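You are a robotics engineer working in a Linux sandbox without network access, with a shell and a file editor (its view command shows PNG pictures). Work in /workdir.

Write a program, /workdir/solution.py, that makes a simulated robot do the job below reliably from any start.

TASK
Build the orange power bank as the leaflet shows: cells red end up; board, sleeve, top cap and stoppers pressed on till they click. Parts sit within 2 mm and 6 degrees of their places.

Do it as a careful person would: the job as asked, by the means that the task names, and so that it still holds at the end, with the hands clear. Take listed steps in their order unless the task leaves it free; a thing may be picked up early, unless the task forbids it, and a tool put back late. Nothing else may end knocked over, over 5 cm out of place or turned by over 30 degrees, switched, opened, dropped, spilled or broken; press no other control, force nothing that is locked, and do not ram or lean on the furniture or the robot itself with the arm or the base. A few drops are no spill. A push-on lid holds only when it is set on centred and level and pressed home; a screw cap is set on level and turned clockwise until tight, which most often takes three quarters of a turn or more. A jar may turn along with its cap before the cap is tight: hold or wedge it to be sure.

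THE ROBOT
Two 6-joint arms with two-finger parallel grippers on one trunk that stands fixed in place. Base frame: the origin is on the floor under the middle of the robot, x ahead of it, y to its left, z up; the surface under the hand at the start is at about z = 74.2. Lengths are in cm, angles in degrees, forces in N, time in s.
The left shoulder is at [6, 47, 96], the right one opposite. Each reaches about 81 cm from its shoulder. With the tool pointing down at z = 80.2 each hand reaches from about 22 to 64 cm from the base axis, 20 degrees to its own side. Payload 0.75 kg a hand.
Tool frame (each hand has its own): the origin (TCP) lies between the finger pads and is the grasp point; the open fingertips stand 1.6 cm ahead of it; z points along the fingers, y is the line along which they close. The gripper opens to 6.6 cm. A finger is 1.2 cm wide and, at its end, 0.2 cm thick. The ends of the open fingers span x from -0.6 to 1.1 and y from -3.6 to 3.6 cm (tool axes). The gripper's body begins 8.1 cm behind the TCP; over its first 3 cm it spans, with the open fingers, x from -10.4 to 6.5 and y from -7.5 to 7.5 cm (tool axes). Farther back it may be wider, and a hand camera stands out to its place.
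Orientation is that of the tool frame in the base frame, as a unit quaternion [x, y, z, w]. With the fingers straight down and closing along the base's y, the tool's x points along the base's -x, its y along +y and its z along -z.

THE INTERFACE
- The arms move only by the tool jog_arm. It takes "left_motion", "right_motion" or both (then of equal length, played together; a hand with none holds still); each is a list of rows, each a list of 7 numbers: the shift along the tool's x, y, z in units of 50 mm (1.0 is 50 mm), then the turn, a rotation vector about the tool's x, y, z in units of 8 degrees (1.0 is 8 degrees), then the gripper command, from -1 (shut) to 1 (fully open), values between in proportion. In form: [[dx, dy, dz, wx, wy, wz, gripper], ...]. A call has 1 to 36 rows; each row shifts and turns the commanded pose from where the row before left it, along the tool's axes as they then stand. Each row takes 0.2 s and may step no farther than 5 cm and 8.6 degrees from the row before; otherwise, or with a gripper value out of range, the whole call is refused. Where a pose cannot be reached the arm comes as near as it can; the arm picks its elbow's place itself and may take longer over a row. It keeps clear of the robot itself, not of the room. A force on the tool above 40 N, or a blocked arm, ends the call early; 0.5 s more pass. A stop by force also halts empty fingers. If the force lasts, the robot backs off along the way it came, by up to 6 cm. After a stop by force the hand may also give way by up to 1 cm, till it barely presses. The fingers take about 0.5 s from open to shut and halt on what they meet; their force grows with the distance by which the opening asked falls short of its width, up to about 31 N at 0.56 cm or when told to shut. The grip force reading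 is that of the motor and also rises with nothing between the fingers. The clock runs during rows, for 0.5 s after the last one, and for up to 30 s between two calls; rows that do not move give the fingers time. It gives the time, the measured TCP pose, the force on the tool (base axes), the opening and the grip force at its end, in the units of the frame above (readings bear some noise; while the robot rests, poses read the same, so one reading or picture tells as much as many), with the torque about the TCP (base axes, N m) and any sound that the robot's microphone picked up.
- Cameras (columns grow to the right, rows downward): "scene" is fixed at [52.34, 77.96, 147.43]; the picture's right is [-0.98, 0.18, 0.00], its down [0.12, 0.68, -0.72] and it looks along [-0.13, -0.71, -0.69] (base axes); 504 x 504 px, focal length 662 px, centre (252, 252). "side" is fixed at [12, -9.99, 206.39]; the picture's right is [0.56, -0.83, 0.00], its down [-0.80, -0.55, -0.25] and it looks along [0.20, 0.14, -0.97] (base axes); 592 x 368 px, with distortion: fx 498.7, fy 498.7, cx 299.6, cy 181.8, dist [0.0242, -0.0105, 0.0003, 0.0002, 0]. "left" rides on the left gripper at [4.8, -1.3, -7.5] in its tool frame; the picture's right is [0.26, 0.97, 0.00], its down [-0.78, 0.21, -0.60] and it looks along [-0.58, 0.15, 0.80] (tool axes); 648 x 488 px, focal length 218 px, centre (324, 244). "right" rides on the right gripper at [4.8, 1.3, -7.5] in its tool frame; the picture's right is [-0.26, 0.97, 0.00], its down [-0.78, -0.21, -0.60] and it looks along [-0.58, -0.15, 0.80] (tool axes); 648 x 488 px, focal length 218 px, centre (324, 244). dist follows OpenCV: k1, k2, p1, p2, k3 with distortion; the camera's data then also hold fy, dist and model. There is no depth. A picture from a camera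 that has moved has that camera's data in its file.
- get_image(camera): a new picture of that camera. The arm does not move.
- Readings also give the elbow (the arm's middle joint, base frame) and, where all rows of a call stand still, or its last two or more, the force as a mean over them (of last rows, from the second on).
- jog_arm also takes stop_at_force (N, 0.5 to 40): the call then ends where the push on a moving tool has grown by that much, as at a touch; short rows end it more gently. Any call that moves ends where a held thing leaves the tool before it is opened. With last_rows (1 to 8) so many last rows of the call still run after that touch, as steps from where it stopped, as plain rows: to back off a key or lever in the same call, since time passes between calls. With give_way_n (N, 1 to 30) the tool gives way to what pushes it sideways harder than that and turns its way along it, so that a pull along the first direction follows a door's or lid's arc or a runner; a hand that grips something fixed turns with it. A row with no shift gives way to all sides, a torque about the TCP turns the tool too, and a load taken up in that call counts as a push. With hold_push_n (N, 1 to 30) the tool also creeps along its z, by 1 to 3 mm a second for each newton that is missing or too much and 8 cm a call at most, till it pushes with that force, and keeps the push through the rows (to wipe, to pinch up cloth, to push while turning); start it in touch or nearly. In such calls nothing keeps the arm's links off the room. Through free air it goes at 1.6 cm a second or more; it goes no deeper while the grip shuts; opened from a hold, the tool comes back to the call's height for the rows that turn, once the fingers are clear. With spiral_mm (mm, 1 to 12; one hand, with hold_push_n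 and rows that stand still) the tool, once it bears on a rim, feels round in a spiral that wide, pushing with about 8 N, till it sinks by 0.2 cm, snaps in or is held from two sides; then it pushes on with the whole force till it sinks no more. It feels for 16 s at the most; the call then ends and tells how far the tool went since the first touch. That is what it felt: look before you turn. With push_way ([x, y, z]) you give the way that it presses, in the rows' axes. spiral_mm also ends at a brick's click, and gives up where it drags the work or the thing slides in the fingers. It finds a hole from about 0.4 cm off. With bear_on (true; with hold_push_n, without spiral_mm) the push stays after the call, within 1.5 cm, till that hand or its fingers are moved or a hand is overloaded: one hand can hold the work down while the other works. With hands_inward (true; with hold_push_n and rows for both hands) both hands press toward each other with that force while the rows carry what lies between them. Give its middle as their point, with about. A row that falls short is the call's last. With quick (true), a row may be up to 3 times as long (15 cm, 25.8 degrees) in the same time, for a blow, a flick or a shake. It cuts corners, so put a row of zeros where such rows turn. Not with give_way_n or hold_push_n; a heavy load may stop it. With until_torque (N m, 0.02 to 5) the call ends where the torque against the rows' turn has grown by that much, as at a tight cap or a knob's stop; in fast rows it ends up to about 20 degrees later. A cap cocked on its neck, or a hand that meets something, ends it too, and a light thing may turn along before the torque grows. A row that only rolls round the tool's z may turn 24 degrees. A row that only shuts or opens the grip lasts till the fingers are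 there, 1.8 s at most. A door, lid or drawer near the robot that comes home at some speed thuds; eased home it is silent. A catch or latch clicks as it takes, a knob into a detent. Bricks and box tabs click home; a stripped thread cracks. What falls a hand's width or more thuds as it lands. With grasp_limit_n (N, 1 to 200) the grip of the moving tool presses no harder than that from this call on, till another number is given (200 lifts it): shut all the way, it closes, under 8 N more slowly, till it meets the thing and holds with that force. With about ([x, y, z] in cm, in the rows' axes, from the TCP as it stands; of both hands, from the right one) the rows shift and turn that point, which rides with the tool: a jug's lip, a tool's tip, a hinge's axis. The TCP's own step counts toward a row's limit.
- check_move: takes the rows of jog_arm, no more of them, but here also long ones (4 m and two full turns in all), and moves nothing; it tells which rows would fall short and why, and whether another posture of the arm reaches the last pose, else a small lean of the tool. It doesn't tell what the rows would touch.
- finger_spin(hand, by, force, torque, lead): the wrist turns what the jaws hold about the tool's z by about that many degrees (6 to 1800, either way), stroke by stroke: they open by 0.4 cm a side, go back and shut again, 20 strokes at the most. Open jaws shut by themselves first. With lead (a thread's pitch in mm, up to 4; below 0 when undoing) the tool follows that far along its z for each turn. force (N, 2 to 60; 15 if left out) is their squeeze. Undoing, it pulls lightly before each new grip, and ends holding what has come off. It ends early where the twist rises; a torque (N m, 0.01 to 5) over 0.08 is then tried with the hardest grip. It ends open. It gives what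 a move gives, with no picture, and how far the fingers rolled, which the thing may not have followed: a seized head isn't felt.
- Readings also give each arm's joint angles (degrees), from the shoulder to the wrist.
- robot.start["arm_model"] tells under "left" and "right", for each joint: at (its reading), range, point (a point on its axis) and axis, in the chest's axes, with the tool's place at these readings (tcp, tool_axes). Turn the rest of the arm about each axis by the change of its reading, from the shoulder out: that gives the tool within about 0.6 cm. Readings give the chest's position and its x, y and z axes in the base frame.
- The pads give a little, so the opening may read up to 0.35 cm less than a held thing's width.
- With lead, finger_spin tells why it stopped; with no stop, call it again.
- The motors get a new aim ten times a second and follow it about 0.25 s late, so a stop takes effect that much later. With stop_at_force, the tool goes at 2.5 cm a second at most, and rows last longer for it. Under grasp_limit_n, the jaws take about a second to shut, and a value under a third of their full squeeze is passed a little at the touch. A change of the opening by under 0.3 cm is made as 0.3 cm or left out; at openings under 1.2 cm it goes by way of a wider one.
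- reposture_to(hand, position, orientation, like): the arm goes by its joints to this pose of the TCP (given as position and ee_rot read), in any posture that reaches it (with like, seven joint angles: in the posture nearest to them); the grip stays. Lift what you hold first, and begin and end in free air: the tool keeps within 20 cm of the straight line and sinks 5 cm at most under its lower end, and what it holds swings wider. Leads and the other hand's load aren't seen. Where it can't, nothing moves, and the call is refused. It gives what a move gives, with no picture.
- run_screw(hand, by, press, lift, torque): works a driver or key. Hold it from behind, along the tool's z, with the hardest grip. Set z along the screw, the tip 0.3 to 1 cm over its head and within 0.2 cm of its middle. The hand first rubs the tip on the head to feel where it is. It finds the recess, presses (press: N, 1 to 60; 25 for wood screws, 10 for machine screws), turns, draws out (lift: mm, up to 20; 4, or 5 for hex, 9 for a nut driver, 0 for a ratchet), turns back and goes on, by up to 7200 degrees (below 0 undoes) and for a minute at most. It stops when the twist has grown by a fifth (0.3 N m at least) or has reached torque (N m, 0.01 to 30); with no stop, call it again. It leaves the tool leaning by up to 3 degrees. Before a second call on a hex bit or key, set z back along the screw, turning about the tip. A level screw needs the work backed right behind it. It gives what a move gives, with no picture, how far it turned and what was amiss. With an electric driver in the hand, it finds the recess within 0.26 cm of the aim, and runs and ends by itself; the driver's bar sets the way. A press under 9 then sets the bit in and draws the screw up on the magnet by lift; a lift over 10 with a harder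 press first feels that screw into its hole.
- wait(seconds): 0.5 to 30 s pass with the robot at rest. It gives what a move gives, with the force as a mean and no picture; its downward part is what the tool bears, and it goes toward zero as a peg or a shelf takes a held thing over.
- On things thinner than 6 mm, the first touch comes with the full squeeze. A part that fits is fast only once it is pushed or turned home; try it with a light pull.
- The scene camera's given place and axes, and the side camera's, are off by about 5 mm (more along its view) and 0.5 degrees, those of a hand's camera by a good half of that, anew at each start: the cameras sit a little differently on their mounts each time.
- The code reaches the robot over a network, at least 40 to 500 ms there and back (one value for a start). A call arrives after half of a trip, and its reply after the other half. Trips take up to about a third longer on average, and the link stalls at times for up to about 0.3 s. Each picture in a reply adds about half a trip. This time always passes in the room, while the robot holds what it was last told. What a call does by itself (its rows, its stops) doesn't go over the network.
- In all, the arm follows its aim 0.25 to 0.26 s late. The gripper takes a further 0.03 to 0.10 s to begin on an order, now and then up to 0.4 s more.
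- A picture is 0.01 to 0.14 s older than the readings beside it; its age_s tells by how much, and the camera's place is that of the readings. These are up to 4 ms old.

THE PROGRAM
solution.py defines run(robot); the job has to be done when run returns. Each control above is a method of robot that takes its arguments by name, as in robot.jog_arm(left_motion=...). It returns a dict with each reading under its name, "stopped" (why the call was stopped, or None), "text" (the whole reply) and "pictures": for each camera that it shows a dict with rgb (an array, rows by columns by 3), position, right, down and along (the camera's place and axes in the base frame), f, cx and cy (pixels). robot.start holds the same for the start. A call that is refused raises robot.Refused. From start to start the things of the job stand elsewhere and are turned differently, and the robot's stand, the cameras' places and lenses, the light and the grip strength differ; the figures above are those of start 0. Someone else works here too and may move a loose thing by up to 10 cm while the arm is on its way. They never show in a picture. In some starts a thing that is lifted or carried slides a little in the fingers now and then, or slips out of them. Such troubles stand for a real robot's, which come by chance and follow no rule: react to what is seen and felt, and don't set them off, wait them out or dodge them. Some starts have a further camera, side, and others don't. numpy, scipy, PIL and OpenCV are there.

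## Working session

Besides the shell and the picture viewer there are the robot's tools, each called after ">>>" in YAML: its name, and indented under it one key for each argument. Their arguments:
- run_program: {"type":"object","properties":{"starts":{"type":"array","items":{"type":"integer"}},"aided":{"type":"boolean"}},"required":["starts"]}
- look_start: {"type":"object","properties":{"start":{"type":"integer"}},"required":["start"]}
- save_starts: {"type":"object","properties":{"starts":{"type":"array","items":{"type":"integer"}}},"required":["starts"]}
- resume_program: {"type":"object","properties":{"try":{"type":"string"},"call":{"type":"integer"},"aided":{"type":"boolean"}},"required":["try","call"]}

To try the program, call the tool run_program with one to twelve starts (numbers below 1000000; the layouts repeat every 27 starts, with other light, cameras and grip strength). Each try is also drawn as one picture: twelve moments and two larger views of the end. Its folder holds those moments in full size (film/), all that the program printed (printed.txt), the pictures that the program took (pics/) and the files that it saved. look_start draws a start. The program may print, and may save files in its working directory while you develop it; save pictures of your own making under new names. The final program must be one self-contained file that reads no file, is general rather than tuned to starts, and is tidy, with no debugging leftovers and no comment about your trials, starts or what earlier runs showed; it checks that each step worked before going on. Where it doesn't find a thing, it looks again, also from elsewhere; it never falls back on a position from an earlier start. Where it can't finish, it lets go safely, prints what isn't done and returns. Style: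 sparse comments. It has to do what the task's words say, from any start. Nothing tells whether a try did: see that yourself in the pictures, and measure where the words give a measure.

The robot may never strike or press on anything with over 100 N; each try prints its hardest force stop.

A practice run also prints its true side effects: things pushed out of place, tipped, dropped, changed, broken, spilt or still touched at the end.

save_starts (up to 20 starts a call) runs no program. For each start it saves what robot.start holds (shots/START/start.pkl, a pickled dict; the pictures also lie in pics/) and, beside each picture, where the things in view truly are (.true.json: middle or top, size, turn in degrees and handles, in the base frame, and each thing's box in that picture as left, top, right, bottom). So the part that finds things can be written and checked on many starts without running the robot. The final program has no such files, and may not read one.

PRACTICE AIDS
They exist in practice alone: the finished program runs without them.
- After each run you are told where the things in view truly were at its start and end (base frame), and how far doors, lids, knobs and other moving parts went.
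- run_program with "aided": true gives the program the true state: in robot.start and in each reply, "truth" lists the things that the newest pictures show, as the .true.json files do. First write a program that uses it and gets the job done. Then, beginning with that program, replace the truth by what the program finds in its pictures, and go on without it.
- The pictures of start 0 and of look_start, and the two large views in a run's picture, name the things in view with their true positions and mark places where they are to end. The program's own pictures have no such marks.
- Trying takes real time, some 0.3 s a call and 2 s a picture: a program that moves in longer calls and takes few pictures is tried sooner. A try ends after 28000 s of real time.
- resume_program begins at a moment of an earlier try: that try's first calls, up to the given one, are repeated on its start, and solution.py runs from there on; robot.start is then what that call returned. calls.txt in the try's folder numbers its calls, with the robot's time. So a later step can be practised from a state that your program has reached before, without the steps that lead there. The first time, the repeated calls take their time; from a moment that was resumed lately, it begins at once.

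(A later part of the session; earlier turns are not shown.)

```bash
cd /workdir; cat src/a_geom.py src/b_kin.py src/c_arm.py
```

```text
"""Builds the orange power bank with a soft, roughly calibrated two-arm robot.

Lengths are in cm, angles in radians unless a name says otherwise; poses are 4x4 matrices.
"""
import collections
import copy
import functools
import itertools

import cv2
import numpy as np
from scipy.ndimage import gaussian_filter1d
from scipy.optimize import least_squares
from scipy.spatial.distance import cdist
from scipy.spatial.transform import Rotation

DEG = np.pi / 180
MAT_Z = 74.2


class Failed(Exception):
    """A step did not work."""


# ---------------------------------------------------------------- geometry

def turn(axis, angle):
    """Pose(s) that turn about the x, y or z axis (0, 1, 2)."""
    angle = np.asarray(angle, float)
    T = np.tile(np.eye(4), angle.shape + (1, 1))
    i, j = (axis + 1) % 3, (axis + 2) % 3
    T[..., i, i] = T[..., j, j] = np.cos(angle)
    T[..., j, i] = np.sin(angle)
    T[..., i, j] = -np.sin(angle)
    return T


def shift(x=0.0, y=0.0, z=0.0):
    v = np.stack(np.broadcast_arrays(x, y, z), -1)
    T = np.tile(np.eye(4), v.shape[:-1] + (1, 1))
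    T[..., :3, 3] = v
    return T


def make_pose(position, rotation):
    T = shift(*np.moveaxis(np.asarray(position, float), -1, 0))
    T[..., :3, :3] = rotation
    return T


def twist(v):
    """Pose(s) from a shift and a rotation vector."""
    v = np.asarray(v, float)
    R = Rotation.from_rotvec(v[..., 3:].reshape(-1, 3)).as_matrix()
    return make_pose(v[..., :3], R.reshape(v.shape[:-1] + (3, 3)))


def untwist(T):
    w = Rotation.from_matrix(T[..., :3, :3].reshape(-1, 3, 3)).as_rotvec()
    return np.concatenate([T[..., :3, 3], w.reshape(T.shape[:-2] + (3,))], -1)


def inv(T):
    R = np.swapaxes(T[..., :3, :3], -1, -2)
    return make_pose(-(R @ T[..., :3, 3:])[..., 0], R)


def apply(T, points):
    return np.asarray(points, float) @ np.swapaxes(T[..., :3, :3], -1, -2) + T[..., None, :3, 3]


def pos(T):
    return T[..., :3, 3]


def yaw_of(T):
    return np.arctan2(T[..., 1, 0], T[..., 0, 0])


def norm(v):
    return np.linalg.norm(v, axis=-1)


def unit(v):
    return v / np.maximum(norm(v), 1e-9)[..., None]


def placed(x, y, z, yaw=0.0):
    return shift(x, y, z) @ turn(2, yaw)


def raised(T, height):
    return shift(z=height) @ T


def gap(A, B):
    """Shift and rotation vector, in the base axes, that lead from pose A to pose B."""
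    return untwist(make_pose(pos(B) - pos(A), B[..., :3, :3] @ np.swapaxes(A[..., :3, :3], -1, -2)))


def blend(A, B, t):
    d = np.multiply.outer(t, gap(A, B))
    return make_pose(pos(A) + d[..., :3], twist(d)[..., :3, :3] @ A[:3, :3])


def grid(*axes):
    return np.stack(np.meshgrid(*axes, indexing="ij"), -1).reshape(-1, len(axes))


def span(half, step):
    return np.arange(-round(half / step), round(half / step) + 1) * step


DOWN = turn(1, np.pi)
def note(*a): print(*a, flush=True)  #DBG
def trace(arm, reply):  #DBG
    odd = [l for l in reply["text"].splitlines() if not l.startswith(("left_", "right_", "t:", "chest"))]  #DBG
    odd = [l for l in odd if l.strip() not in ("done", "") and "force on the tool changed" not in l]  #DBG
    if odd: note("   TEXT", " | ".join(odd)[:300])  #DBG
    arm.grip_force = reply[arm.side + "_gripper_force"]  #DBG
from a_geom import *  #DEV


# ---------------------------------------------------------------- kinematics

JOINTS = [0, 1, 3, 4, 5, 6]


class Kinematics:
    """One arm: its nominal model, and the errors between its readings and its true place."""

    def __init__(self, start, side):
        model = start["arm_model"][side]
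        points = np.array(model["point"])[JOINTS]
        axes = np.array(model["axis"])[JOINTS]
        at = np.array(model["at"])[JOINTS] * DEG
        self.limits = np.array(model["range"])[JOINTS] * DEG
        self.sense = np.sign(axes[0, 2])
        self.shoulder = points[1] + np.round(start["chest position"], 1)
        upper = points[2] - points[1]
        self.crank = np.arctan2(np.cross(axes[1], [0, 0, 1]) @ upper, upper[2]) - at[1]
        self.links = norm(np.array([upper, points[4] - points[2]]))
        self.hand = norm(model["tcp"] - points[4])
        self.trim = np.eye(4)
        tool = Rotation.from_matrix(np.array(model["tool_axes"]).T).as_matrix()
        self.trim[:3, :3] = self.fk(at)[:3, :3].T @ tool
        s = self.sense
        axes = [[-0.2560 * s, -0.7757, -0.5768], [0.9667, -0.2054 * s, -0.1527 * s], [0, -0.5968, 0.8024]]
        self.nominal_mount = make_pose([4.825, 1.285 * s, -7.428], Rotation.from_matrix(axes).as_matrix())
        self.set_errors(np.zeros(len(ERROR_SPREAD)))

    def frames(self, q, stretch=0):
        q, links = np.asarray(q, float), self.links + stretch
        base = shift(*self.shoulder) @ turn(2, self.sense * q[..., 0])
        upper = base @ turn(1, q[..., 1] + self.crank)
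        elbow = upper @ shift(z=links[0]) @ turn(1, q[..., 2] - self.crank)
        fore = elbow @ shift(z=links[1]) @ turn(2, self.sense * q[..., 3])
        wrist = fore @ turn(1, q[..., 4])
        tool = wrist @ turn(2, self.sense * q[..., 5]) @ shift(z=self.hand) @ self.trim
        return base, upper, elbow, fore, wrist, tool

    def fk(self, q, stretch=0):
        return self.frames(q, stretch)[-1]

    def jacobian(self, q):
        frames = self.frames(q)
        axes = np.stack([F[..., :3, k] * (self.sense if k == 2 else 1)
                         for F, k in zip(frames, (2, 1, 1, 2, 1, 2))], -2)
        levers = np.stack([pos(frames[-1]) - pos(F) for F in frames], -2)
        return np.swapaxes(np.concatenate([np.cross(axes, levers), axes], -1), -1, -2)

    def ik(self, T, stretch=0):
        """Joint angles with the elbow up; NaN where the pose is out of reach."""
        T = T @ inv(self.trim)
        upper, fore = self.links + stretch
        d = pos(T) - self.hand * T[..., :3, 2] - self.shoulder
        azimuth = np.arctan2(d[..., 1], d[..., 0])
        c = (norm(d) ** 2 - upper ** 2 - fore ** 2) / (2 * upper * fore)
        bend = np.where(np.abs(c) <= 1, np.arccos(np.clip(c, -1, 1)), np.nan)
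        lean = (np.arctan2(norm(d[..., :2]), d[..., 2])
                - np.arctan2(fore * np.sin(bend), upper + fore * np.cos(bend)))
        M = np.swapaxes(turn(2, azimuth) @ turn(1, lean + bend), -1, -2) @ T
        return np.stack([self.sense * azimuth, lean - self.crank, bend + self.crank,
                         self.sense * np.arctan2(M[..., 1, 2], M[..., 0, 2]),
                         np.arccos(np.clip(M[..., 2, 2], -1, 1)),
                         self.sense * np.arctan2(M[..., 2, 1], -M[..., 2, 0])], -1)

    def gravity(self, q):
        """Rough torques (N m) of the arm's own weight on its joints."""
        _, upper, elbow, _, wrist, tool = self.frames(q)
        J = self.jacobian(q)
        masses = ((2, 8.0, (pos(upper) + pos(elbow)) / 2), (3, 7.0, (pos(elbow) + pos(wrist)) / 2),
                  (6, 8.0, pos(tool @ shift(-1.2, 0, -12))))
        torque = np.zeros(np.shape(q))
        for joints, weight, centre in masses:
            lever = (centre - pos(tool))[..., None]
            rise = J[..., 2, :] + J[..., 3, :] * lever[..., 1, :] - J[..., 4, :] * lever[..., 0, :]
            torque[..., :joints] -= weight * rise[..., :joints] / 100
        return torque

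    def set_errors(self, errors):
        self.errors = errors
        self.mount = shift(*errors[12:15]) @ self.nominal_mount @ twist(np.r_[0, 0, 0, errors[15:18]])
        self.stand = shift(*self.shoulder) @ twist(np.r_[0, 0, errors[18:21], 0]) @ shift(*-self.shoulder)

    def slack(self, q):
        return self.errors[:6] + self.errors[6:12] * self.gravity(q)

    def true_pose(self, q):
        return self.stand @ self.fk(q + self.slack(q), self.errors[21:])

    def readings_for(self, T):
        q = self.ik(inv(self.stand) @ T, self.errors[21:])
        return q - self.slack(q - self.errors[:6])


ERROR_SPREAD = np.concatenate([
    np.array([0.01, 0.7, 0.7, 2.5, 2.5, 2.5]) * DEG,      # joint offsets
    np.array([0.001, 0.04, 0.06, 0.2, 0.3, 0.001]) * DEG,  # joint give per N m
    [0.2, 0.2, 0.2], np.array([0.3, 0.3, 0.3]) * DEG,      # the camera on its mount
    [0.4, 0.7 * DEG, 0.7 * DEG],                           # height and tilt of the shoulder
    [0.15, 0.15]])                                         # lengths of the links
from b_kin import *  #DEV


# ---------------------------------------------------------------- one arm and its gripper

ROW_UNITS = np.array([5, 5, 5, 8 * DEG, 8 * DEG, 8 * DEG])
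WIDE = 6.6
FRICTION_BAND = np.array([0.14, 0.20, 0.42, 0.12, 0.20, 0.12]) * DEG
STIFFNESS = np.array([280, 280, 230, 110, 110, 60])  # N m per radian


class Arm(Kinematics):
    """Moves one hand to true poses, making up for the friction in its joints."""

    def __init__(self, robot, side):
        super().__init__(robot.start, side)
        self.robot, self.side = robot, side
        self.grip = WIDE
        self.clicks = 0
        self.note(robot.start)
        self.aim = self.fk(self.q)
        self.way = np.zeros(6)
        self.bias = np.zeros((2, 6))

    def note(self, reply):
        side = self.side
        q = np.array(reply[side + "_joint angles"])[JOINTS] * DEG
        read = make_pose(reply[side + "_position"], Rotation.from_quat(reply[side + "_ee_rot"]).as_matrix())
        trust = 1 / np.array([0.02] * 3 + [0.05 * DEG] * 3 + [0.035 * DEG] * 6)
        A = np.vstack([self.jacobian(q), np.eye(6)]) * trust[:, None]
        self.q = q + np.linalg.lstsq(A, np.r_[gap(self.fk(q), read), np.zeros(6)] * trust, rcond=None)[0]
        self.opening = reply[side + "_opening"]
        self.force = np.array(reply[side + "_force"])
        self.stopped = reply["stopped"]
        self.clicks += "click" in reply["text"]
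        trace(self, reply)  #DBG

    @property
    def pose(self):
        return self.true_pose(self.q)

    def lag(self, q, way):
        """How far the order has to lead each joint when it moves that way."""
        lag = FRICTION_BAND * way + self.bias[1] * (1 + way) / 2 + self.bias[0] * (1 - way) / 2
        lag[1] += (way[1] - 1) * abs(self.gravity(q)[1]) * 0.09 * DEG
        return lag

    def send(self, orders, rest=0, **options):
        """Plays joint orders as rows. Tells whether all of them ran."""
        if not np.isfinite(orders).all():
            raise Failed("the way is out of reach")
        rows = []
        for goal in self.fk(orders):
            size = np.abs(gap(self.aim, goal))
            count = int(max(norm(size[:3]) / 4.8, norm(size[3:]) / (8.4 * DEG))) + 1
            for T in blend(self.aim, goal, np.arange(1, count + 1) / count):
                rows.append(np.round(untwist(inv(self.aim) @ T) / ROW_UNITS, 3))
                self.aim = self.aim @ twist(rows[-1] * ROW_UNITS)
        rows = [[*map(float, row), 2 * self.grip / WIDE - 1] for row in rows + [np.zeros(6)] * rest]
        for first in range(0, len(rows), 36):
            self.note(self.robot.jog_arm(**{self.side + "_motion": rows[first:first + 36]}, **options))
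            if self.stopped:
                self.aim = self.fk(self.q)
                self.way *= 0
                return False
        return True

    def follow(self, path, learn=0.3, **options):
        """Leads the joints along a path of readings; those that are to stay keep their orders."""
        if not np.isfinite(path).all():
            raise Failed("the way is out of reach")
        moving = np.abs(np.array(path) - self.q).max(0) > 0.02 * DEG
        orders, kept, last = [], self.ik(self.aim), self.q
        for q in path:
            self.way = np.clip(self.way + moving * (q - last) / (0.03 * DEG), -1, 1)
            orders.append(np.where(moving, q + self.lag(q, self.way), kept))
            last = q
        if not self.send(np.array(orders), **options):
            return False
        miss = learn * moving * np.clip(last - self.q, -0.4 * DEG, 0.4 * DEG) * [1, 1, 1, 0.5, 0.5, 0.5]
        self.bias += miss * np.where([self.way < 0, self.way > 0], 1, 0.3)
        return True

    def straight(self, A, B, step):
        """Readings along the straight way from one pose to another, with a gentle start."""
        d = gap(A, B)
        count = int(max(norm(d[:3]) / step, norm(d[3:]) / (step * 3 * DEG))) + 1
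        t = np.arange(1, count + 1) / count
        return self.readings_for(blend(A, B, np.r_[min(0.2 / count, 0.05), t] if count > 1 else t))

    def sweep(self, start, end, step):
        """Readings from one posture to another, with a gentle start and end."""
        poses = self.fk(np.linspace(start, end, 9))
        d = gap(poses[:-1], poses[1:])
        count = int(max(norm(d[:, :3]).sum() / step, norm(d[:, 3:]).sum() / (7 * DEG))) + 1
        t = np.cumsum(np.r_[0.4, np.ones(count), 0.4])
        return start + np.outer(t / t[-1], end - start)

    def line(self, goal, step=1.0, **options):
        return self.follow(self.straight(self.pose, goal, step), rest=1, **options)

    def place_of(self, point):
        return apply(self.pose, point)[0]

    def levered(self, q, point, place):
        """Readings that bring a point of the tool to a place with the wrist left as it is."""
        q = q.copy()
        for _ in range(2):
            T, J = self.true_pose(q), self.jacobian(q)
            here = apply(T, point)[0]
            q[:3] += np.linalg.solve(J[:3, :3] + np.cross(J[3:, :3].T, here - pos(T)).T, place - here)
        return q

    def nudge(self, point, place, learn=0.5):
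        """A small step by the big joints alone, as the wrist's joints stick and jump."""
        q = self.levered(self.q, point, place)
        if abs(q[0] - self.q[0]) < 0.06 * DEG:
            q[0] = self.q[0]
        if not self.follow([q], learn, rest=1):
            raise Failed("the hand met something")
        return self.place_of(point) - place

    def poised(self, goal, point, offset):
        """The pose from which a nudge, against the offset, leads to the goal."""
        return self.true_pose(self.levered(self.readings_for(goal), point, apply(goal, point)[0] + offset))

    def press(self, point, enough, most=31.0):
        """Pushes straight down at a point of the tool, harder step by step, till there is enough of it."""
        order, idle = self.ik(self.aim), self.force[2]
        J = self.jacobian(self.q)
        lever = J[2] + np.cross(J[3:].T, self.place_of(point) - pos(self.pose))[:, 2]
        start, push = self.q, 0.0
        while not enough() and self.force[2] - min(idle, 0) < most - 1.5 and push < 2 * most:
            push += np.clip(most - self.force[2], 2, 6)
            if not self.send(np.array([order - push * lever / 100 / STIFFNESS]), rest=1):
                return enough()
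            note("   push %.0f" % push, self.force, gap(self.true_pose(start), self.pose)[:3], self.clicks)  #DBG
        self.way *= 0
        self.send(np.array([self.q + self.lag(self.q, self.way)]))
        return enough()

        self.grip = float(np.clip(opening, 0, WIDE))
        self.send(np.zeros((0, 6)), rest=2)
```

```bash
cd /workdir; cat src/d_shapes.py src/e_vision.py
```

```text
from c_arm import *  #DEV


# ---------------------------------------------------------------- shapes of the parts

# What tells the two sides of an edge apart: weights of red, green and blue.
NONE, ANY, LIGHT, DARK, GREEN, RED, ORANGE, BLUE, PALE = range(9)
CUES = np.array([[0, 0, 0], [0, 0, 0], [.6, .6, .6], [-.6, -.6, -.6], [-.7, .7, 0], [.7, -.7, 0],
                 [.7, 0, -.7], [-.7, 0, .7], [1, 0, 0]], np.float32)
UP = np.array([0.0, 0.0, 1.0])


class Solid:
    """A block with rounded upright edges."""

    def __init__(self, pose, half, radius=0.0):
        self.pose, self.half, self.radius = pose, np.array(half, float), radius

    def moved(self, T):
        return Solid(T @ self.pose, self.half, self.radius)

    def distance(self, points):
        p = np.abs((points - pos(self.pose)) @ self.pose[:3, :3]) - self.half
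        flat = p[..., :2] + self.radius
        side = norm(np.maximum(flat, 0)) + np.minimum(flat.max(-1), 0) - self.radius
        height = p[..., 2]
        return np.hypot(np.maximum(side, 0), np.maximum(height, 0)) + np.minimum(np.maximum(side, height), 0)

    def planes(self):
        a = np.arange(16) * np.pi / 8 if self.radius else np.arange(4) * np.pi / 2
        n = np.c_[np.cos(a), np.sin(a)]
        reach = np.abs(n) @ (self.half[:2] - self.radius) + self.radius
        lids = [[0, 0, 1, -self.half[2]], [0, 0, -1, -self.half[2]]]
        return np.vstack([np.c_[n, 0 * a, -reach], lids]) @ inv(self.pose)

    def surface(self, step):
        """Points along its edges and round its sides."""
        ring = outline(*2 * self.half[:2], self.radius, min(step, self.half[:2].min() + 0.2))[0]
        corners = grid(*np.outer(self.half[:2] - 0.3 * self.radius, [-1, 1]), [0])
        levels = np.linspace(-self.half[2], self.half[2], int(self.half[2] / step) + 2)
        return apply(self.pose, (np.vstack([ring, corners]) + levels[:, None, None] * UP).reshape(-1, 3))


def prism(length, width, bottom, top, radius=0.0, at=(0, 0)):
    return Solid(shift(*at, (bottom + top) / 2), [length / 2, width / 2, (top - bottom) / 2], radius)


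def outline(length, width, radius, step):
    """Points all round a rounded rectangle, anticlockwise, and the outward directions there."""
    points, angles = [], []
    half = np.array([length, width]) / 2 - radius
    corners = half * [[1, 1], [-1, 1], [-1, -1], [1, -1]]
    for k in range(4):
        count = int(round(norm(corners[k] - corners[k - 1]) / step))
        for t in (np.arange(count) + 0.5) / max(count, 1):
            points.append(corners[k - 1] + t * (corners[k] - corners[k - 1]))
            angles.append(k)
        count = int(round(radius * np.pi / 2 / step))
        points += [corners[k]] * count
        angles += list(k + (np.arange(count) + 0.5) / max(count, 1))
    a = np.array(angles) * np.pi / 2
    out = np.c_[np.cos(a), np.sin(a), 0 * a]
    return np.c_[points, 0 * a] + radius * out, out


class Shape:
    """A part in its own frame, whose origin is the middle of its foot.

    Each edge sample has a place, a direction, the normals of the faces to its left and right, and a
    cue for when one of those faces is seen and for when both are.
    """

    def __init__(self, name, size, colour, step=0.35):
        self.name, self.size, self.colour, self.step = name, np.array(size, float), colour, step
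        self.middle = np.array([0, 0, size[2] / 2])
        self.samples = np.zeros((0, 4, 3))
        self.cues = np.zeros((0, 3), int)
        self.solids = []
        self.group = np.zeros(0, int)  #DBG

    def surface(self):
        return np.vstack([solid.surface(1.2) for solid in self.solids])

    def edge(self, places, along, left, right, outer, crease):
        new = np.stack(np.broadcast_arrays(places, along, left, right), -2).reshape(-1, 4, 3)
        self.samples = np.concatenate([self.samples, new])
        self.cues = np.concatenate([self.cues, np.tile([NONE, outer, crease], (len(new), 1))])
        self.group = np.r_[self.group, np.full(len(new), self.group.max(initial=-1) + 1)]  #DBG

    def ring(self, length, width, radius, z, face, outer=NONE, crease=NONE, at=(0, 0)):
        points, out = outline(length, width, radius, min(self.step, (length + width) / 6))
        along = np.cross(UP, out)
        way, left, right = {"top": (1, UP, out), "foot": (1, out, -UP), "mark": (1, UP, UP),
                            "under": (-1, -UP, -UP), "band": (1, out, out),
                            "inner top": (1, -out, UP), "inner foot": (1, -UP, -out)}[face]
        self.edge(points + [*at, z], way * along, left, right, outer, crease)

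    def block(self, length, width, radius, bottom, top, cue, crease=NONE, at=(0, 0), foot=True, solid=True):
        self.ring(length, width, radius, top, "top", cue, crease, at)
        if foot:
            self.ring(length, width, radius, bottom, "foot", cue, NONE, at)
        if top - bottom > 0.6 and cue != NONE:
            a = (np.arange(24) + 0.5) * np.pi / 12
            before, out, after = (np.c_[np.cos(b), np.sin(b), 0 * b] for b in (a - np.pi / 24, a, a + np.pi / 24))
            side = np.sign(out) * [length / 2 - radius, width / 2 - radius, 0] + radius * out + [*at, 0]
            count = int((top - bottom) / self.step)
            z = bottom + (np.arange(count) + 0.5) / count * (top - bottom)
            self.edge(side + z[:, None, None] * UP, UP, before, after, cue, NONE)
        if solid:
            self.solids.append(prism(length, width, bottom, top, radius, at))


HOLES = [(x, y) for y in (1.1, -1.1) for x in (-2.2, 0, 2.2)]
PORTS = [(-2.0, 0), (2.0, 0)]

CARRIER = Shape("carrier", (7.4, 5.2, 2.4), "dark")
CARRIER.block(7.4, 5.2, 0.5, 0, 0.4, DARK)
CARRIER.block(6.9, 4.7, 0.3, 0.4, 2.4, DARK, foot=False)
for hole in HOLES:
    CARRIER.ring(1.84, 1.84, 0.92, 2.4, "mark", crease=DARK, at=hole)

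CELL = Shape("cell", (1.8, 1.8, 6.5), "green", 0.25)
CELL.block(1.8, 1.8, 0.9, 0.28, 6.43, GREEN, solid=False)
CELL.solids.append(prism(1.8, 1.8, 0, 6.5, 0.9))
CELL.ring(1.48, 1.48, 0.74, 6.5, "mark", crease=PALE)
CELL.ring(1.82, 1.82, 0.91, 5.8, "band", crease=RED)
CELL.ring(1.82, 1.82, 0.91, 6.3, "band", crease=GREEN)

FRAME = Shape("frame", (6.9, 4.7, 1.2), "white")
FRAME.ring(6.9, 4.7, 0.3, 0.82, "top", ANY, LIGHT)
FRAME.ring(6.9, 4.7, 0.3, 0, "foot", DARK)
FRAME.solids.append(prism(6.9, 4.7, 0, 0.8, 0.3))
for end in (-1, 1):
    FRAME.ring(5.6, 0.6, 0, 0.82, "mark", crease=DARK, at=(0, 1.9 * end))
    FRAME.block(0.4, 2.4, 0, 0.8, 1.05, ANY, ANY, (2.45 * end, 0), foot=False)
    FRAME.block(0.2, 1.7, 0, 0.8, 1.2, ANY, ANY, (3.0 * end, 0), foot=False)

BOARD = Shape("board", (5.6, 3.0, 1.6), "blue", 0.25)
BOARD.block(5.6, 3.0, 0.15, 0, 0.16, BLUE)
BOARD.block(1.2, 1.2, 0, 0.16, 0.6, NONE, foot=False)
for port in PORTS:
    BOARD.ring(0.7, 1.45, 0, 1.6, "mark", crease=LIGHT, at=port)
    BOARD.ring(0.42, 1.16, 0, 1.6, "mark", crease=DARK, at=port)
    BOARD.solids.append(prism(0.7, 1.45, 0.16, 1.6, at=port))

SLEEVE = Shape("sleeve", (7.4, 5.2, 8.7), "orange", 0.45)
SLEEVE.block(7.4, 5.2, 0.5, 0, 8.7, ORANGE, solid=False)
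SLEEVE.ring(7.04, 4.84, 0.32, 8.7, "inner top", ANY)
SLEEVE.ring(7.04, 4.84, 0.32, 0, "inner foot", ANY)
for end in (-1, 1):
    SLEEVE.solids += [prism(0.18, 4.8, 0, 8.7, at=(3.61 * end, 0)), prism(7.0, 0.18, 0, 8.7, at=(0, 2.51 * end))]

CAP = Shape("cap", (7.4, 5.2, 1.0), "dark")
CAP.block(7.4, 5.2, 0.5, 0.45, 1.0, DARK)
CAP.solids.append(prism(6.9, 4.7, 0, 0.5, 0.3))
CAP.ring(1.0, 1.0, 0.5, 1.05, "mark", crease=LIGHT)
for port in PORTS:
    CAP.ring(0.55, 1.28, 0, 1.0, "mark", crease=DARK, at=port)

STOPPER = Shape("stopper", (1.0, 1.8, 1.2), "grey", 0.15)
STOPPER.block(0.92, 1.74, 0.1, 0.54, 1.2, ANY, LIGHT, solid=False)
STOPPER.solids.append(prism(1.0, 1.8, 0.5, 1.2, 0.1))
STOPPER.block(0.45, 1.2, 0, 0, 0.5, ANY)


class Part:
    def __init__(self, shape, pose):
        self.shape, self.pose = shape, pose
        self.seat = None

    @property
    def middle(self):
        return self.pose @ shift(*self.shape.middle)

    @property
    def solids(self):
        return [solid.moved(self.pose) for solid in self.shape.solids]


def solids_of(parts, *but):
    return [solid for part in parts if part not in but for solid in part.solids]


def resting(shape, pose, floor):
    """The nearest pose in which the part lies flat on a floor."""
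    R = pose[:3, :3]
    face = np.abs(R[2]).argmax()
    up = R[:, face] * np.sign(R[2, face])
    if shape is CELL and face < 2:
        up = unit(UP - R[:, 2] * R[2, 2])
    axis = np.cross(up, UP)
    R = Rotation.from_rotvec(unit(axis) * np.arcsin(min(norm(axis), 1))).as_matrix() @ R
    return make_pose([*apply(pose, shape.middle)[0, :2], floor + shape.size[face] / 2], R) @ shift(*-shape.middle)


def merged(parts, pose):
    """Several parts as one shape, in the frame that has this pose."""
    whole = Shape("stack", (7.4, 5.2, 7.0), parts[-1].shape.colour)
    for part in parts:
        T = inv(pose) @ part.pose
        samples = part.shape.samples @ T[:3, :3].T
        samples[:, 0] += pos(T)
        whole.samples = np.concatenate([whole.samples, samples])
        whole.cues = np.concatenate([whole.cues, part.shape.cues])
        whole.solids += [solid.moved(T) for solid in part.shape.solids]
    return whole
from d_shapes import *  #DEV


# ---------------------------------------------------------------- pictures

# Convex pieces of one finger; y counts outward from its pad.
FINGER = [np.array(piece) for piece in (
    [[x, y, 1.6] for x in (0, 1.0) for y in (0, 0.25)] + [[x, y, -5.9] for x in (-2.0, 1.5) for y in (0.55, 2.4)]
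    + [[2.15, 0.4, -4.0], [2.0, 2.3, -4.4]],
    [[x, y, z] for x, z in ((2.2, -4.0), (2.75, -4.6), (2.75, -5.5), (2.1, -7.0), (-1.5, -7.0), (-2.0, -5.9))
     for y in (0.55, 2.4)])]


class View:
    """A picture from a hand camera, with what is needed to place it."""

    def __init__(self, arm, picture):
        self.arm, self.q, self.rgb = arm, arm.q, picture["rgb"]
        self.matrix = np.array([[picture["f"], 0, picture["cx"] - 0.5], [0, picture["f"], picture["cy"] - 0.5],
                                [0, 0, 1]])
        self.free = free_pixels(self.matrix, arm.mount, arm.opening, self.rgb.shape[:2])
        self.blockers = []
        self.place()

    def place(self):
        self.tool = self.arm.true_pose(self.q)
        self.pose = self.tool @ self.arm.mount

    def moved_to(self, tool):
        view = copy.copy(self)
        view.tool, view.pose = tool, tool @ self.arm.mount
        return view

    def project(self, points):
        return project(self.matrix, self.pose, points)

    def shows(self, pixels):
        return lookup(self.free, pixels) > 0

    def from_above(self, image, z, corner, scale, size):
        """The image laid out on a level plane; columns run along x and rows along y."""
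        H = self.matrix @ inv(self.pose)[:3] @ [[scale, 0, corner[0]], [0, scale, corner[1]], [0, 0, z], [0, 0, 1]]
        flat = cv2.warpPerspective(image, H, size, flags=cv2.INTER_LINEAR | cv2.WARP_INVERSE_MAP)
        seen = cv2.warpPerspective(self.free, H, size, flags=cv2.INTER_NEAREST | cv2.WARP_INVERSE_MAP) > 0
        depth = H[2, 0] * np.arange(size[0]) + H[2, 1] * np.arange(size[1])[:, None] + H[2, 2]
        return flat, seen & (depth > 1), H


def project(matrix, camera, points):
    p = (points - pos(camera)) @ camera[:3, :3] @ matrix.T
    return p[..., :2] / np.maximum(p[..., 2:], 1e-3)


def lookup(image, pixels):
    """The image's values at the pixels; zero outside it."""
    flat = np.clip(np.nan_to_num(pixels), -9, 9999).reshape(-1, 2).astype(np.float32)
    padded = np.resize(flat, (len(flat) // 512 + 1, 512, 2))
    values = cv2.remap(image, padded, None, cv2.INTER_LINEAR).reshape(-1, *image.shape[2:])
    return values[:len(flat)].reshape(pixels.shape[:-1] + image.shape[2:])


def free_pixels(matrix, mount, opening, size):
    free = np.ones(size, np.uint8)
    for piece, side in itertools.product(FINGER, (1, -1)):
        corners = project(matrix, mount, (piece + [0, opening / 2, 0]) * [1, side, 1])
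        cv2.fillConvexPoly(free, cv2.convexHull(np.clip(corners, -9999, 9999).astype(np.int32)), 0)
    return cv2.erode(free, np.ones((7, 7)), borderValue=0)


def hidden(points, eye, solids):
    """Which of the points lie behind one of the solids."""
    result = np.zeros(len(points), bool)
    for solid in solids:
        outside = points @ solid.planes[:, :3].T + solid.planes[:, 3] + 0.045
        rate = (eye - points) @ solid.planes[:, :3].T
        t = -outside / np.where(np.abs(rate) < 1e-9, 1e-9, rate)
        result |= np.where(rate < 0, t, 0).max(1) < np.where(rate >= 0, t, 1).min(1)
    return result


def facing(shape, eye):
    """The cue of each edge sample as seen from a point of the part's frame, and which side is inside."""
    towards = eye[..., None, :] - shape.samples[:, 0]
    left, right = (np.sum(towards * shape.samples[:, k], -1) > 0.03 * norm(towards) * (np.abs(shape.samples[:, 1, 2]) < 0.5)
                   for k in (2, 3))
    return shape.cues[np.arange(len(shape.cues)), left.astype(int) + right], np.where(left, 1.0, -1.0)


def edges_in_sight(shape, pose, view, others=()):
    eye = pos(inv(pose) @ view.pose)
    cue, inside = facing(shape, eye)
    points = shape.samples[:, 0]
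    index = np.flatnonzero((cue != NONE) & view.shows(view.project(apply(pose, points))))
    index = index[~hidden(points[index], eye, shape.solids)]
    sight = np.linspace(pos(view.pose), apply(pose, shape.middle)[0], 16)
    near = [solid for solid in list(others) + view.blockers
            if norm(sight - pos(solid.pose)).min() < norm(solid.half) + norm(shape.size) / 2 + 1]
    index = index[~hidden(apply(pose, points[index]), pos(view.pose), near)]
    return points[index], shape.samples[index, 1] * inside[index, None], cue[index], index


def response(change, cue):
    return np.where(cue == ANY, norm(change), np.sum(change * CUES[cue], -1))


def measure_edges(view, points, along, cue, reach):
    """Looks across each edge for where it truly lies: its inward normal, its offset and how plain it is."""
    pixels = view.project(points)
    tangent = unit(view.project(points + 0.02 * along) - pixels)
    normal = np.stack([tangent[:, 1], -tangent[:, 0]], -1)
    step = 0.5 if reach < 4 else 1.0
    offsets = span(reach + 1 + step, step)
    line = pixels[:, None] + offsets[:, None] * normal[:, None]
    profile = lookup(view.rgb, line + np.arange(-1.5, 2)[:, None, None, None] * tangent[:, None]).mean(0) / 255
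    profile = gaussian_filter1d(profile, 0.6 / step, axis=1)
    k = int(round(1 / step))
    level = 2 * np.sqrt(gaussian_filter1d(profile.mean(2), 4 / step, axis=1) + 0.01)[:, k:-k]
    r = response(profile[:, 2 * k:] - profile[:, :-2 * k], cue[:, None]) / level * view.shows(line[:, k:-k])
    offsets = offsets[k + 1:-k - 1]
    before, here, after = r[:, :-2], r[:, 1:-1], r[:, 2:]
    merit = np.where((here >= before) & (here > after) & (here > 0.025),
                     np.sqrt(np.abs(here)) * np.exp(-0.7 * (offsets / reach) ** 2), 0)
    best = np.arange(len(r)), merit.argmax(1)
    bend = np.minimum(before[best] - 2 * here[best] + after[best], -1e-6)
    offset = offsets[best[1]] + step * np.clip((before[best] - after[best]) / (2 * bend), -0.5, 0.5)
    return normal, offset, np.where(merit[best] > 0, np.minimum(here[best] / 0.09, 1), 0)


def edge_terms(view, pose, sight, centre, slack):
    """Normal equations for a small move of a part about a centre, and how many edge samples agree."""
    points, along, cue, _ = sight
    if len(points) < 6:
        return np.zeros((6, 6)), np.zeros(6), 0, 0
    points = apply(pose, points)
    local = (points - pos(view.pose)) @ view.pose[:3, :3]
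    zoom = view.matrix[0, 0] / np.maximum(local[:, 2], 1)
    reach = np.clip(slack * np.median(zoom), 2, 24)
    normal, offset, plain = measure_edges(view, points, along @ pose[:3, :3].T, cue, reach)
    slope = np.c_[normal, -np.sum(normal * local[:, :2], 1) / local[:, 2]] * zoom[:, None] @ view.pose[:3, :3].T
    J = np.c_[slope, np.cross(points - centre, slope)]
    scale = 0.6 * reach if slack else 0.7
    weight = plain / (1 + (offset / scale) ** 2) ** 2 / scale ** 2
    agree = np.sum(np.minimum(2 * plain, 1) * np.exp(-0.5 * (offset / 0.9) ** 2))
    return J.T @ (weight[:, None] * J), J.T @ (weight * offset), agree, len(points)


def nudged(pose, centre, move):
    return shift(*centre + move[:3]) @ twist(np.r_[0, 0, 0, move[3:]]) @ shift(*-centre) @ pose


Fit = collections.namedtuple("Fit", "pose support count spread")


def fit(shape, guess, views, spread, others=(), slack=0.4, axes=np.eye(3)):
    """Fits a part's edges to pictures. Spread is how far, along and about the axes, it may be from the guess."""
    pose, middle, axes = guess, shift(*shape.middle), np.kron(np.eye(2), axes)
    prior = axes @ np.diag(1 / np.asarray(spread, float) ** 2) @ axes.T
    for k, share in enumerate([1, 1, 0.7, 0.5, 0.3, 0.2, 0, 0, 0]):
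        if k % 3 == 0:
            sights = [edges_in_sight(shape, pose, view, others) for view in views]
        centre = pos(pose @ middle)
        terms = [edge_terms(view, pose, sight, centre, share * slack) for view, sight in zip(views, sights)]
        H, g, agree, count = (sum(term[i] for term in terms) for i in range(4))
        pose = nudged(pose, centre, np.linalg.solve(H + prior, g + prior @ gap(pose @ middle, guess @ middle)))
    return Fit(pose, agree / max(count, 1), count, np.sqrt(np.diag(np.linalg.inv(H + prior))))
COUNT = [0]  #DBG
def log_view(hand, view):  #DBG
    import pickle; COUNT[0] += 1  #DBG
    pickle.dump(dict(q=view.q, png=cv2.imencode(".png", view.rgb)[1], opening=hand.opening, errors=hand.errors, side=hand.side, held=hand.held and hand.table.parts.index(hand.held), parts=[(p.shape.name, p.pose) for p in hand.table.parts]), open("view%03d.pkl" % COUNT[0], "wb"))  #DBG
def show(view, shape, result, others, tag, before):  #DBG
    import vis; d = gap(before @ shift(*shape.middle), result.pose @ shift(*shape.middle))  #DBG
    note("  %s %s #%d" % (tag, shape.name, COUNT[0]), d[:3], np.round(d[3:] / DEG, 1), "%.2f" % result.support, result.count)  #DBG
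    cv2.imwrite("dbg_%03d_%s.jpg" % (COUNT[0], tag), vis.draw(view, [(shape, result.pose)], others, 500))  #DBG
```

```bash
cd /workdir; cat src/f_calib.py src/g_plan.py
```

```text
from e_vision import *  #DEV


# ---------------------------------------------------------------- calibration

def features(view):
    """Keypoints of the picture laid out on the table: pixels, places, descriptors and sizes."""
    side, scale = 800, (pos(view.pose)[2] - MAT_Z) / 240
    corner = pos(view.pose)[:2] + view.pose[:2, 2] * scale * 200 - side / 2 * scale
    flat, seen, H = view.from_above(cv2.cvtColor(view.rgb, cv2.COLOR_RGB2GRAY), MAT_Z + 0.8, corner, scale, (side, side))
    sift = cv2.SIFT_create(1200, contrastThreshold=0.012, enable_precise_upscale=True)
    points = {(round(k.pt[0], 1), round(k.pt[1], 1)): cv2.KeyPoint(*k.pt, k.size, 0, k.response, k.octave)
              for k in sift.detect(flat, cv2.erode(seen.astype(np.uint8), np.ones((7, 7)))) if k.size < 20}
    points, marks = sift.compute(flat, list(points.values()))
    if len(points) < 10:
        return None
    at = np.array([k.pt for k in points])
    pixels = np.c_[at, np.ones(len(at))] @ H.T
    return (pixels[:, :2] / pixels[:, 2:], corner + at * scale, np.sqrt(marks / marks.sum(1, keepdims=True)),
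            np.log([k.size * scale for k in points]))


def matches(a, b, matrix):
    likeness = a[2] @ b[2].T
    likeness[(cdist(a[1], b[1]) > 9) | (np.abs(a[3][:, None] - b[3]) > 0.4)] = 0
    i, j = np.arange(len(likeness)), likeness.argmax(1)
    best, mutual = likeness[i, j], likeness.argmax(0)[j] == i
    likeness[i, j] = 0
    good = mutual & (best > 0.88) & (1 - best < 0.64 * (1 - likeness.max(1)))
    i, j = i[good], j[good]
    if len(i) < 10:
        return []
    _, inliers = cv2.findEssentialMat(a[0][i], b[0][j], matrix, cv2.RANSAC, 0.99, 1.0, 200)
    if inliers is None or np.count_nonzero(inliers) < 10:
        return []
    return [(m, n) for m, n, good in zip(i, j, inliers.ravel()) if good]


def tracks(views):
    """Points seen in three pictures or more: each sighting's picture, point and pixel, and rough places."""
    found = [features(view) for view in views]
    pairs = [(a, b) for a, b in itertools.combinations(range(len(views)), 2) if found[a] and found[b]]
    track_of = {}
    for a, b in sorted(pairs, key=lambda p: norm(pos(views[p[0]].pose) - pos(views[p[1]].pose))):
        for i, j in matches(found[a], found[b], views[a].matrix):
            one, other = track_of.setdefault((a, i), {a: i}), track_of.setdefault((b, j), {b: j})
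            if not one.keys() & other.keys():
                one.update(other)
                track_of.update(dict.fromkeys(other.items(), one))
    chains = list({id(t): t for t in track_of.values() if len(t) >= 3}.values())
    if len(chains) < 40:
        raise Failed("too little is seen to calibrate the arm")
    view, point, pixel = map(np.array, zip(*[(a, n, found[a][0][i]) for n, t in enumerate(chains) for a, i in t.items()]))
    places = np.array([[*np.mean([found[a][1][i] for a, i in t.items()], 0), MAT_Z + 0.8] for t in chains])
    return view, point, pixel, places


def cameras(arm, errors, readings):
    """Gives the arm these errors. Returns its camera's poses, and how they move with each error."""
    poses = []
    for step in np.eye(len(errors) + 1, len(errors)) * 1e-5:
        arm.set_errors(errors + step)
        poses.append(arm.true_pose(readings) @ arm.mount)
    return poses[-1], np.moveaxis(gap(poses[-1], np.array(poses[:-1])), 0, -1) / 1e-5


def calibrate(arm, views):
    """Finds the arm's errors from its pictures of the table. Returns the points that were well seen."""
    view, point, pixel, places = tracks(views)
    readings, matrix = np.array([v.q for v in views]), views[0].matrix
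    errors = arm.errors

    def per_point(values):
        total = np.zeros((len(places),) + values.shape[1:])
        np.add.at(total, point, values)
        return total

    for k in range(20):
        poses, moves = cameras(arm, errors, readings)
        ray, R = places[point] - pos(poses)[view], poses[view, :3, :3]
        local = np.einsum("nji,nj->ni", R, ray)
        depth = np.maximum(local[:, 2:], 1)
        miss = matrix[0, 0] * local[:, :2] / depth + matrix[:2, 2] - pixel
        lens = np.concatenate([np.tile(np.eye(2), (len(miss), 1, 1)), -(local[:, :2] / depth)[..., None]], 2)
        by_place = matrix[0, 0] / depth[..., None] * lens @ R.transpose(0, 2, 1)
        by_error = np.concatenate([-by_place, np.cross(by_place, ray[:, None])], 2) @ moves[view]
        scale = max(0.4, 20 * 0.7 ** k)
        weight = (0.25 / (scale ** 2 + norm(miss) ** 2))[:, None, None]
        weighted = (weight * by_place).transpose(0, 2, 1)
        solver = np.linalg.inv(per_point(weighted @ by_place) + 1e-3 * np.eye(3))
        link, pull = per_point(weighted @ by_error), per_point(weighted @ miss[..., None])
        H = (np.einsum("nij,nik->jk", weight * by_error, by_error, optimize=True)
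             - np.einsum("nij,nik->jk", link, solver @ link, optimize=True) + np.diag(ERROR_SPREAD ** -2))
        g = (np.einsum("nij,ni->j", weight * by_error, miss) - np.einsum("nij,nik->j", solver @ link, pull)
             + errors / ERROR_SPREAD ** 2)
        step = -np.linalg.solve(H, g)
        errors = errors + step
        places -= np.clip((solver @ (pull + link @ step[:, None]))[..., 0], -3, 3)
    arm.set_errors(errors)
    arm.cal_info = (np.percentile(norm(miss), [50, 75]), len(places), H)  #DBG
    for v in views:
        v.place()
    if np.median(norm(miss)) > 1.0:
        raise Failed("the pictures do not agree with the arm's readings")
    sure = (per_point(1.0 * (norm(miss) < 0.7)) >= 3) & (np.trace(solver, axis1=1, axis2=2) < 0.3)
    return places[sure]


def recalibrate(arm, views, parts):
    """Refines the arm's errors and the parts' poses together, by the parts' edges and the mat under them."""
    readings, errors = np.array([view.q for view in views]), arm.errors
    for k, slack in enumerate([0.3, 0.2, 0.1, 0, 0, 0]):
        _, moves = cameras(arm, errors, readings)
        for view in views:
            view.place()
        if k % 3 == 0:
            sights = [[edges_in_sight(part.shape, part.pose, view, solids_of(parts, part)) for view in views]
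                      for part in parts]
        H, g, links = np.diag(ERROR_SPREAD ** -2), -errors / ERROR_SPREAD ** 2, []
        for part, sight in zip(parts, sights):
            rest = gap(part.middle, resting(part.shape, part.pose, MAT_Z) @ shift(*part.shape.middle))
            firm = np.array([0, 0, 1 / 0.01, 1 / 0.003, 1 / 0.003, 0]) ** 2
            own = np.diag(4 + firm / (1 + norm(rest * [0, 0, 1, 4, 4, 0] / (0.05 + slack)) ** 4) ** 2)
            pull, link = own @ rest, 0
            for view, move, seen in zip(views, moves, sight):
                A, b, _, _ = edge_terms(view, part.pose, seen, pos(part.middle), slack)
                # The readings' own scatter bounds what one picture can tell.
                damping = np.linalg.inv(np.eye(6) + A * READING_SCATTER ** 2)
                A, b = damping @ A, damping @ b
                D = -np.vstack([move[:3] + np.cross(move[3:].T, pos(part.middle) - pos(view.pose)).T, move[3:]])
                own, pull, link = own + A, pull + b, link + A @ D
                H, g = H + D.T @ A @ D, g + D.T @ b
            solver = np.linalg.inv(own)
            H, g = H - link.T @ solver @ link, g - link.T @ solver @ pull
            links.append((solver @ pull, solver @ link))
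        step = np.linalg.solve(H, g)
        errors = errors + step
        for part, (move, link) in zip(parts, links):
            part.pose = nudged(part.pose, pos(part.middle), move - link @ step)
    arm.set_errors(errors)
    arm.cal_H = H  #DBG
    for view in views:
        view.place()


READING_SCATTER = np.array([0.03, 0.03, 0.03, 0.002, 0.002, 0.002])
from f_calib import *  #DEV


# ---------------------------------------------------------------- room for the hand

TIP = np.array([0.5, 0.0, 1.6])
BACK_OFF = 4.0


def finger_surface():
    z = np.array([1.6, 1.1, 0.5, -0.2, -1, -2, -3, -4, -5, -6, -7])
    low = np.interp(-z, [-1.6, -0.8, 0.6, 5.9], [-0.1, -0.6, -0.6, -2.0])
    high = np.interp(-z, [-1.6, 4.0, 4.6], [1.05, 2.15, 2.75])
    inner = np.interp(-z, [0.6, 5.9], [0, 0.5])
    outer = np.interp(-z, [-1.6, 4.4], [0.25, 2.35])
    return np.vstack([np.c_[low + (high - low) * t, y, z] for t in (0, 0.33, 0.67, 1) for y in (inner, outer)])


FINGER_SURFACE = finger_surface()
BODY_SURFACE = np.vstack([grid(np.linspace(-10.4, 6.5, 11), np.linspace(-7.5, 7.5, 9), [-8.1]),
                          prism(16.9, 15, -13, -10.5, at=(-1.95, 0)).surface(2.5),
                          prism(10, 10, -24, -16).surface(3.0), grid([4, 7.5], [-3, 0, 3], [-6.8])])


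def hand_clouds(opening):
    """Points on the fingers and on the hand's body, each with the extra room that they need."""
    finger = FINGER_SURFACE + [0, opening / 2, 0]
    return [(np.vstack([finger, finger * [1, -1, 1]]), 0.0), (BODY_SURFACE, 0.6)]


def clearance(poses, clouds, solids, floor=None, enough=2.0):
    """For each pose, the least distance of the clouds from the solids, counted up to what is enough."""
    room = np.full(len(poses), enough)
    for cloud, extra in clouds:
        points = apply(poses, cloud)
        middle = (cloud.min(0) + cloud.max(0)) / 2
        centres, radius = apply(poses, middle)[:, 0], norm(cloud - middle).max()
        lowest = points[..., 2].min(1)
        if floor is not None:
            room = np.minimum(room, lowest - floor - 2 * extra)
        for solid in solids:
            top = pos(solid.pose)[2] + np.abs(solid.pose[2, :3]) @ solid.half
            near = (np.maximum(solid.distance(centres) - radius, lowest - top) - extra < room) & (room > 0)
            if near.any():
                room[near] = np.minimum(room[near], solid.distance(points[near]).min(1) - extra)
    return room


def strain(arm, poses):
    """How awkward the poses are for the arm; infinite where it cannot take them."""
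    q = np.nan_to_num(arm.readings_for(poses) / DEG, nan=999)
    inside = np.minimum(q - arm.limits[:, 0] / DEG, arm.limits[:, 1] / DEG - q).min(-1)
    able = (inside > 5) & (q[..., 2] > 22) & (q[..., 2] < 160) & (q[..., 4] > 20) & (np.abs(q[..., 3]) < 100)
    lean = np.arccos(np.clip(-poses[..., 2, 2], -1, 1)) / DEG
    cost = ((lean / 25) ** 2 + np.maximum(42 - q[..., 2], 0) / 8 + np.maximum(40 - q[..., 4], 0) / 8
            + np.maximum(25 - inside, 0) / 15 + (q[..., 5] / 220) ** 2)
    return np.where(able, cost, np.inf)


def lifted(arm, T, height):
    """The pose raised, and drawn toward the shoulder where the arm's reach asks for it."""
    inward = unit((arm.shoulder - pos(T)) * [1, 1, 0])
    options = shift(*(np.outer([0, 0.25, 0.5], inward) + UP).T * height) @ T
    able = np.isfinite(strain(arm, options)) | (height == 0)
    return options[able.argmax()] if able.any() else None


def route(arm, goal, clouds, solids, floor, step, margin):
    """The lowest clear way to a pose: up, across and down."""
    lifts = (0, 2, 4, 7, 10, 14, 19)
    ends = [[(h, lifted(arm, T, h)) for h in lifts] for T in (arm.pose, goal)]
    for (up, A), (down, B) in sorted(itertools.product(*ends), key=lambda p: p[0][0] + p[1][0]):
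        if A is None or B is None:
            continue
        start, end = arm.readings_for(A), arm.readings_for(B)
        if not np.isfinite([start, end]).all():
            continue
        close = arm.true_pose(arm.sweep(start, end, 1.2))
        if clearance(close, clouds, solids, floor).min() < margin:
            continue
        path = [arm.straight(arm.pose, A, 2.0), [start]] * (up > 0) + [arm.sweep(start, end, step)]
        path += [[end], arm.straight(B, goal, 2.0)] * (down > 0)
        path = np.vstack(path)
        if np.isfinite(path).all():
            return path
    raise Failed("there is no clear way")


# ---------------------------------------------------------------- ways to hold the parts

Grasp = collections.namedtuple("Grasp", "pose width opening cost")
Plan = collections.namedtuple("Plan", "cost grasp goal")


def grasps_at(point, yaws, width, depth, leans, gape=1.6, cost=0.0, rolls=(0,)):
    """Tool poses in a part's frame that close level on a point, the fingertips that much beyond it."""
    return [Grasp(placed(*point, yaw * DEG) @ turn(0, roll * DEG) @ turn(1, lean * DEG) @ DOWN
                  @ shift(-0.4, 0, depth - TIP[2]), width, min(width + gape, WIDE), cost + abs(roll) / 3)
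            for yaw in yaws for lean in leans for roll in rolls]


def wall_pinches():
    """Holds on a narrow wall of the sleeve, one finger reaching in at either end."""
    grasps = []
    for x, y, (z, middle) in itertools.product((-3.61, 3.61), (-1.1, -0.4, 0.4, 1.1), ((7.9, 0), (0.8, 180))):
        leans = middle + np.array([-60, -52, -45, -38, 38, 45, 52, 60])
        grasps += grasps_at((x, y, z), (90, 270), 0.18, 0.7, leans, 2.2, cost=6)
    return grasps


LEANS = np.arange(-54, 55, 6)


@functools.cache
def grasps_for(shape):
    grasps = {
        CARRIER: lambda: grasps_at((0, 0, 1.5), (0, 180), 4.7, 0.7, LEANS, 2.0),
        CELL: lambda: grasps_at((0, 0, 5.9), range(0, 360, 15), 1.8, 0.5, LEANS, 2.0),
        FRAME: lambda: grasps_at((0, 0, 0.55), (0, 180), 4.7, 0.3, LEANS, 2.0),
        BOARD: lambda: grasps_at((0, 0, 1.1), (90, 270), 4.7, 0.45, LEANS),
        SLEEVE: lambda: grasps_at((0, 0, 7.7), (0, 180), 5.2, 1.0, LEANS[5:-5]) + wall_pinches(),
        CAP: lambda: grasps_at((0, 0, 0.8), (0, 180), 5.2, 0.25, LEANS),
        STOPPER: lambda: (grasps_at((0, 0, 0.9), (0, 180), 1.8, 0.25, LEANS)
                          + grasps_at((0, 0, 0.9), (90, 270), 1.0, 0.25, LEANS)),
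    }[shape]()
    return [g for g in grasps
            if clearance(g.pose @ shift(z=[0, -1, -2]), hand_clouds(g.opening), shape.solids).min() > 0.12]


def crowding(room):
    return np.where(room > 0.1, 0.6 / np.maximum(room, 0.1), np.inf)


def plan_move(arm, part, goals, solids, release=(0.0,), goal_costs=0.0):
    """The best hold for taking the part to one of the goals. It may be let go at these heights above it."""
    grasps, goals = grasps_for(part.shape), np.array(goals)
    picks = part.pose @ np.array([g.pose for g in grasps])
    costs = strain(arm, picks) + [g.cost for g in grasps]
    best = Plan(np.inf, None, None)
    for i in np.argsort(costs):
        grasp, cost = grasps[i], costs[i]
        if cost >= best.cost - 0.8:
            break
        way = picks[i] @ shift(z=[0, -1, -2.5, -BACK_OFF])
        if not np.isfinite(strain(arm, np.array([way[-1], raised(way[0], 2.5)]))).all():
            continue
        cost += crowding(clearance(way, hand_clouds(grasp.opening), solids, MAT_Z - 0.3).min())
        places = goals @ grasp.pose
        totals = cost + goal_costs + (strain(arm, places) + strain(arm, raised(places, 3))) / 2
        open_clouds = hand_clouds(grasp.width + 0.6)
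        for k in np.argsort(totals)[:12]:
            if totals[k] >= best.cost - 0.3:
                break
            rooms = clearance(shift(z=release) @ places[k], open_clouds, solids, MAT_Z - 0.3)
            total = totals[k] + np.min(crowding(rooms).clip(0.3) + np.array(release))
            if total < best.cost:
                best = Plan(total, grasp, k)
    return best
```

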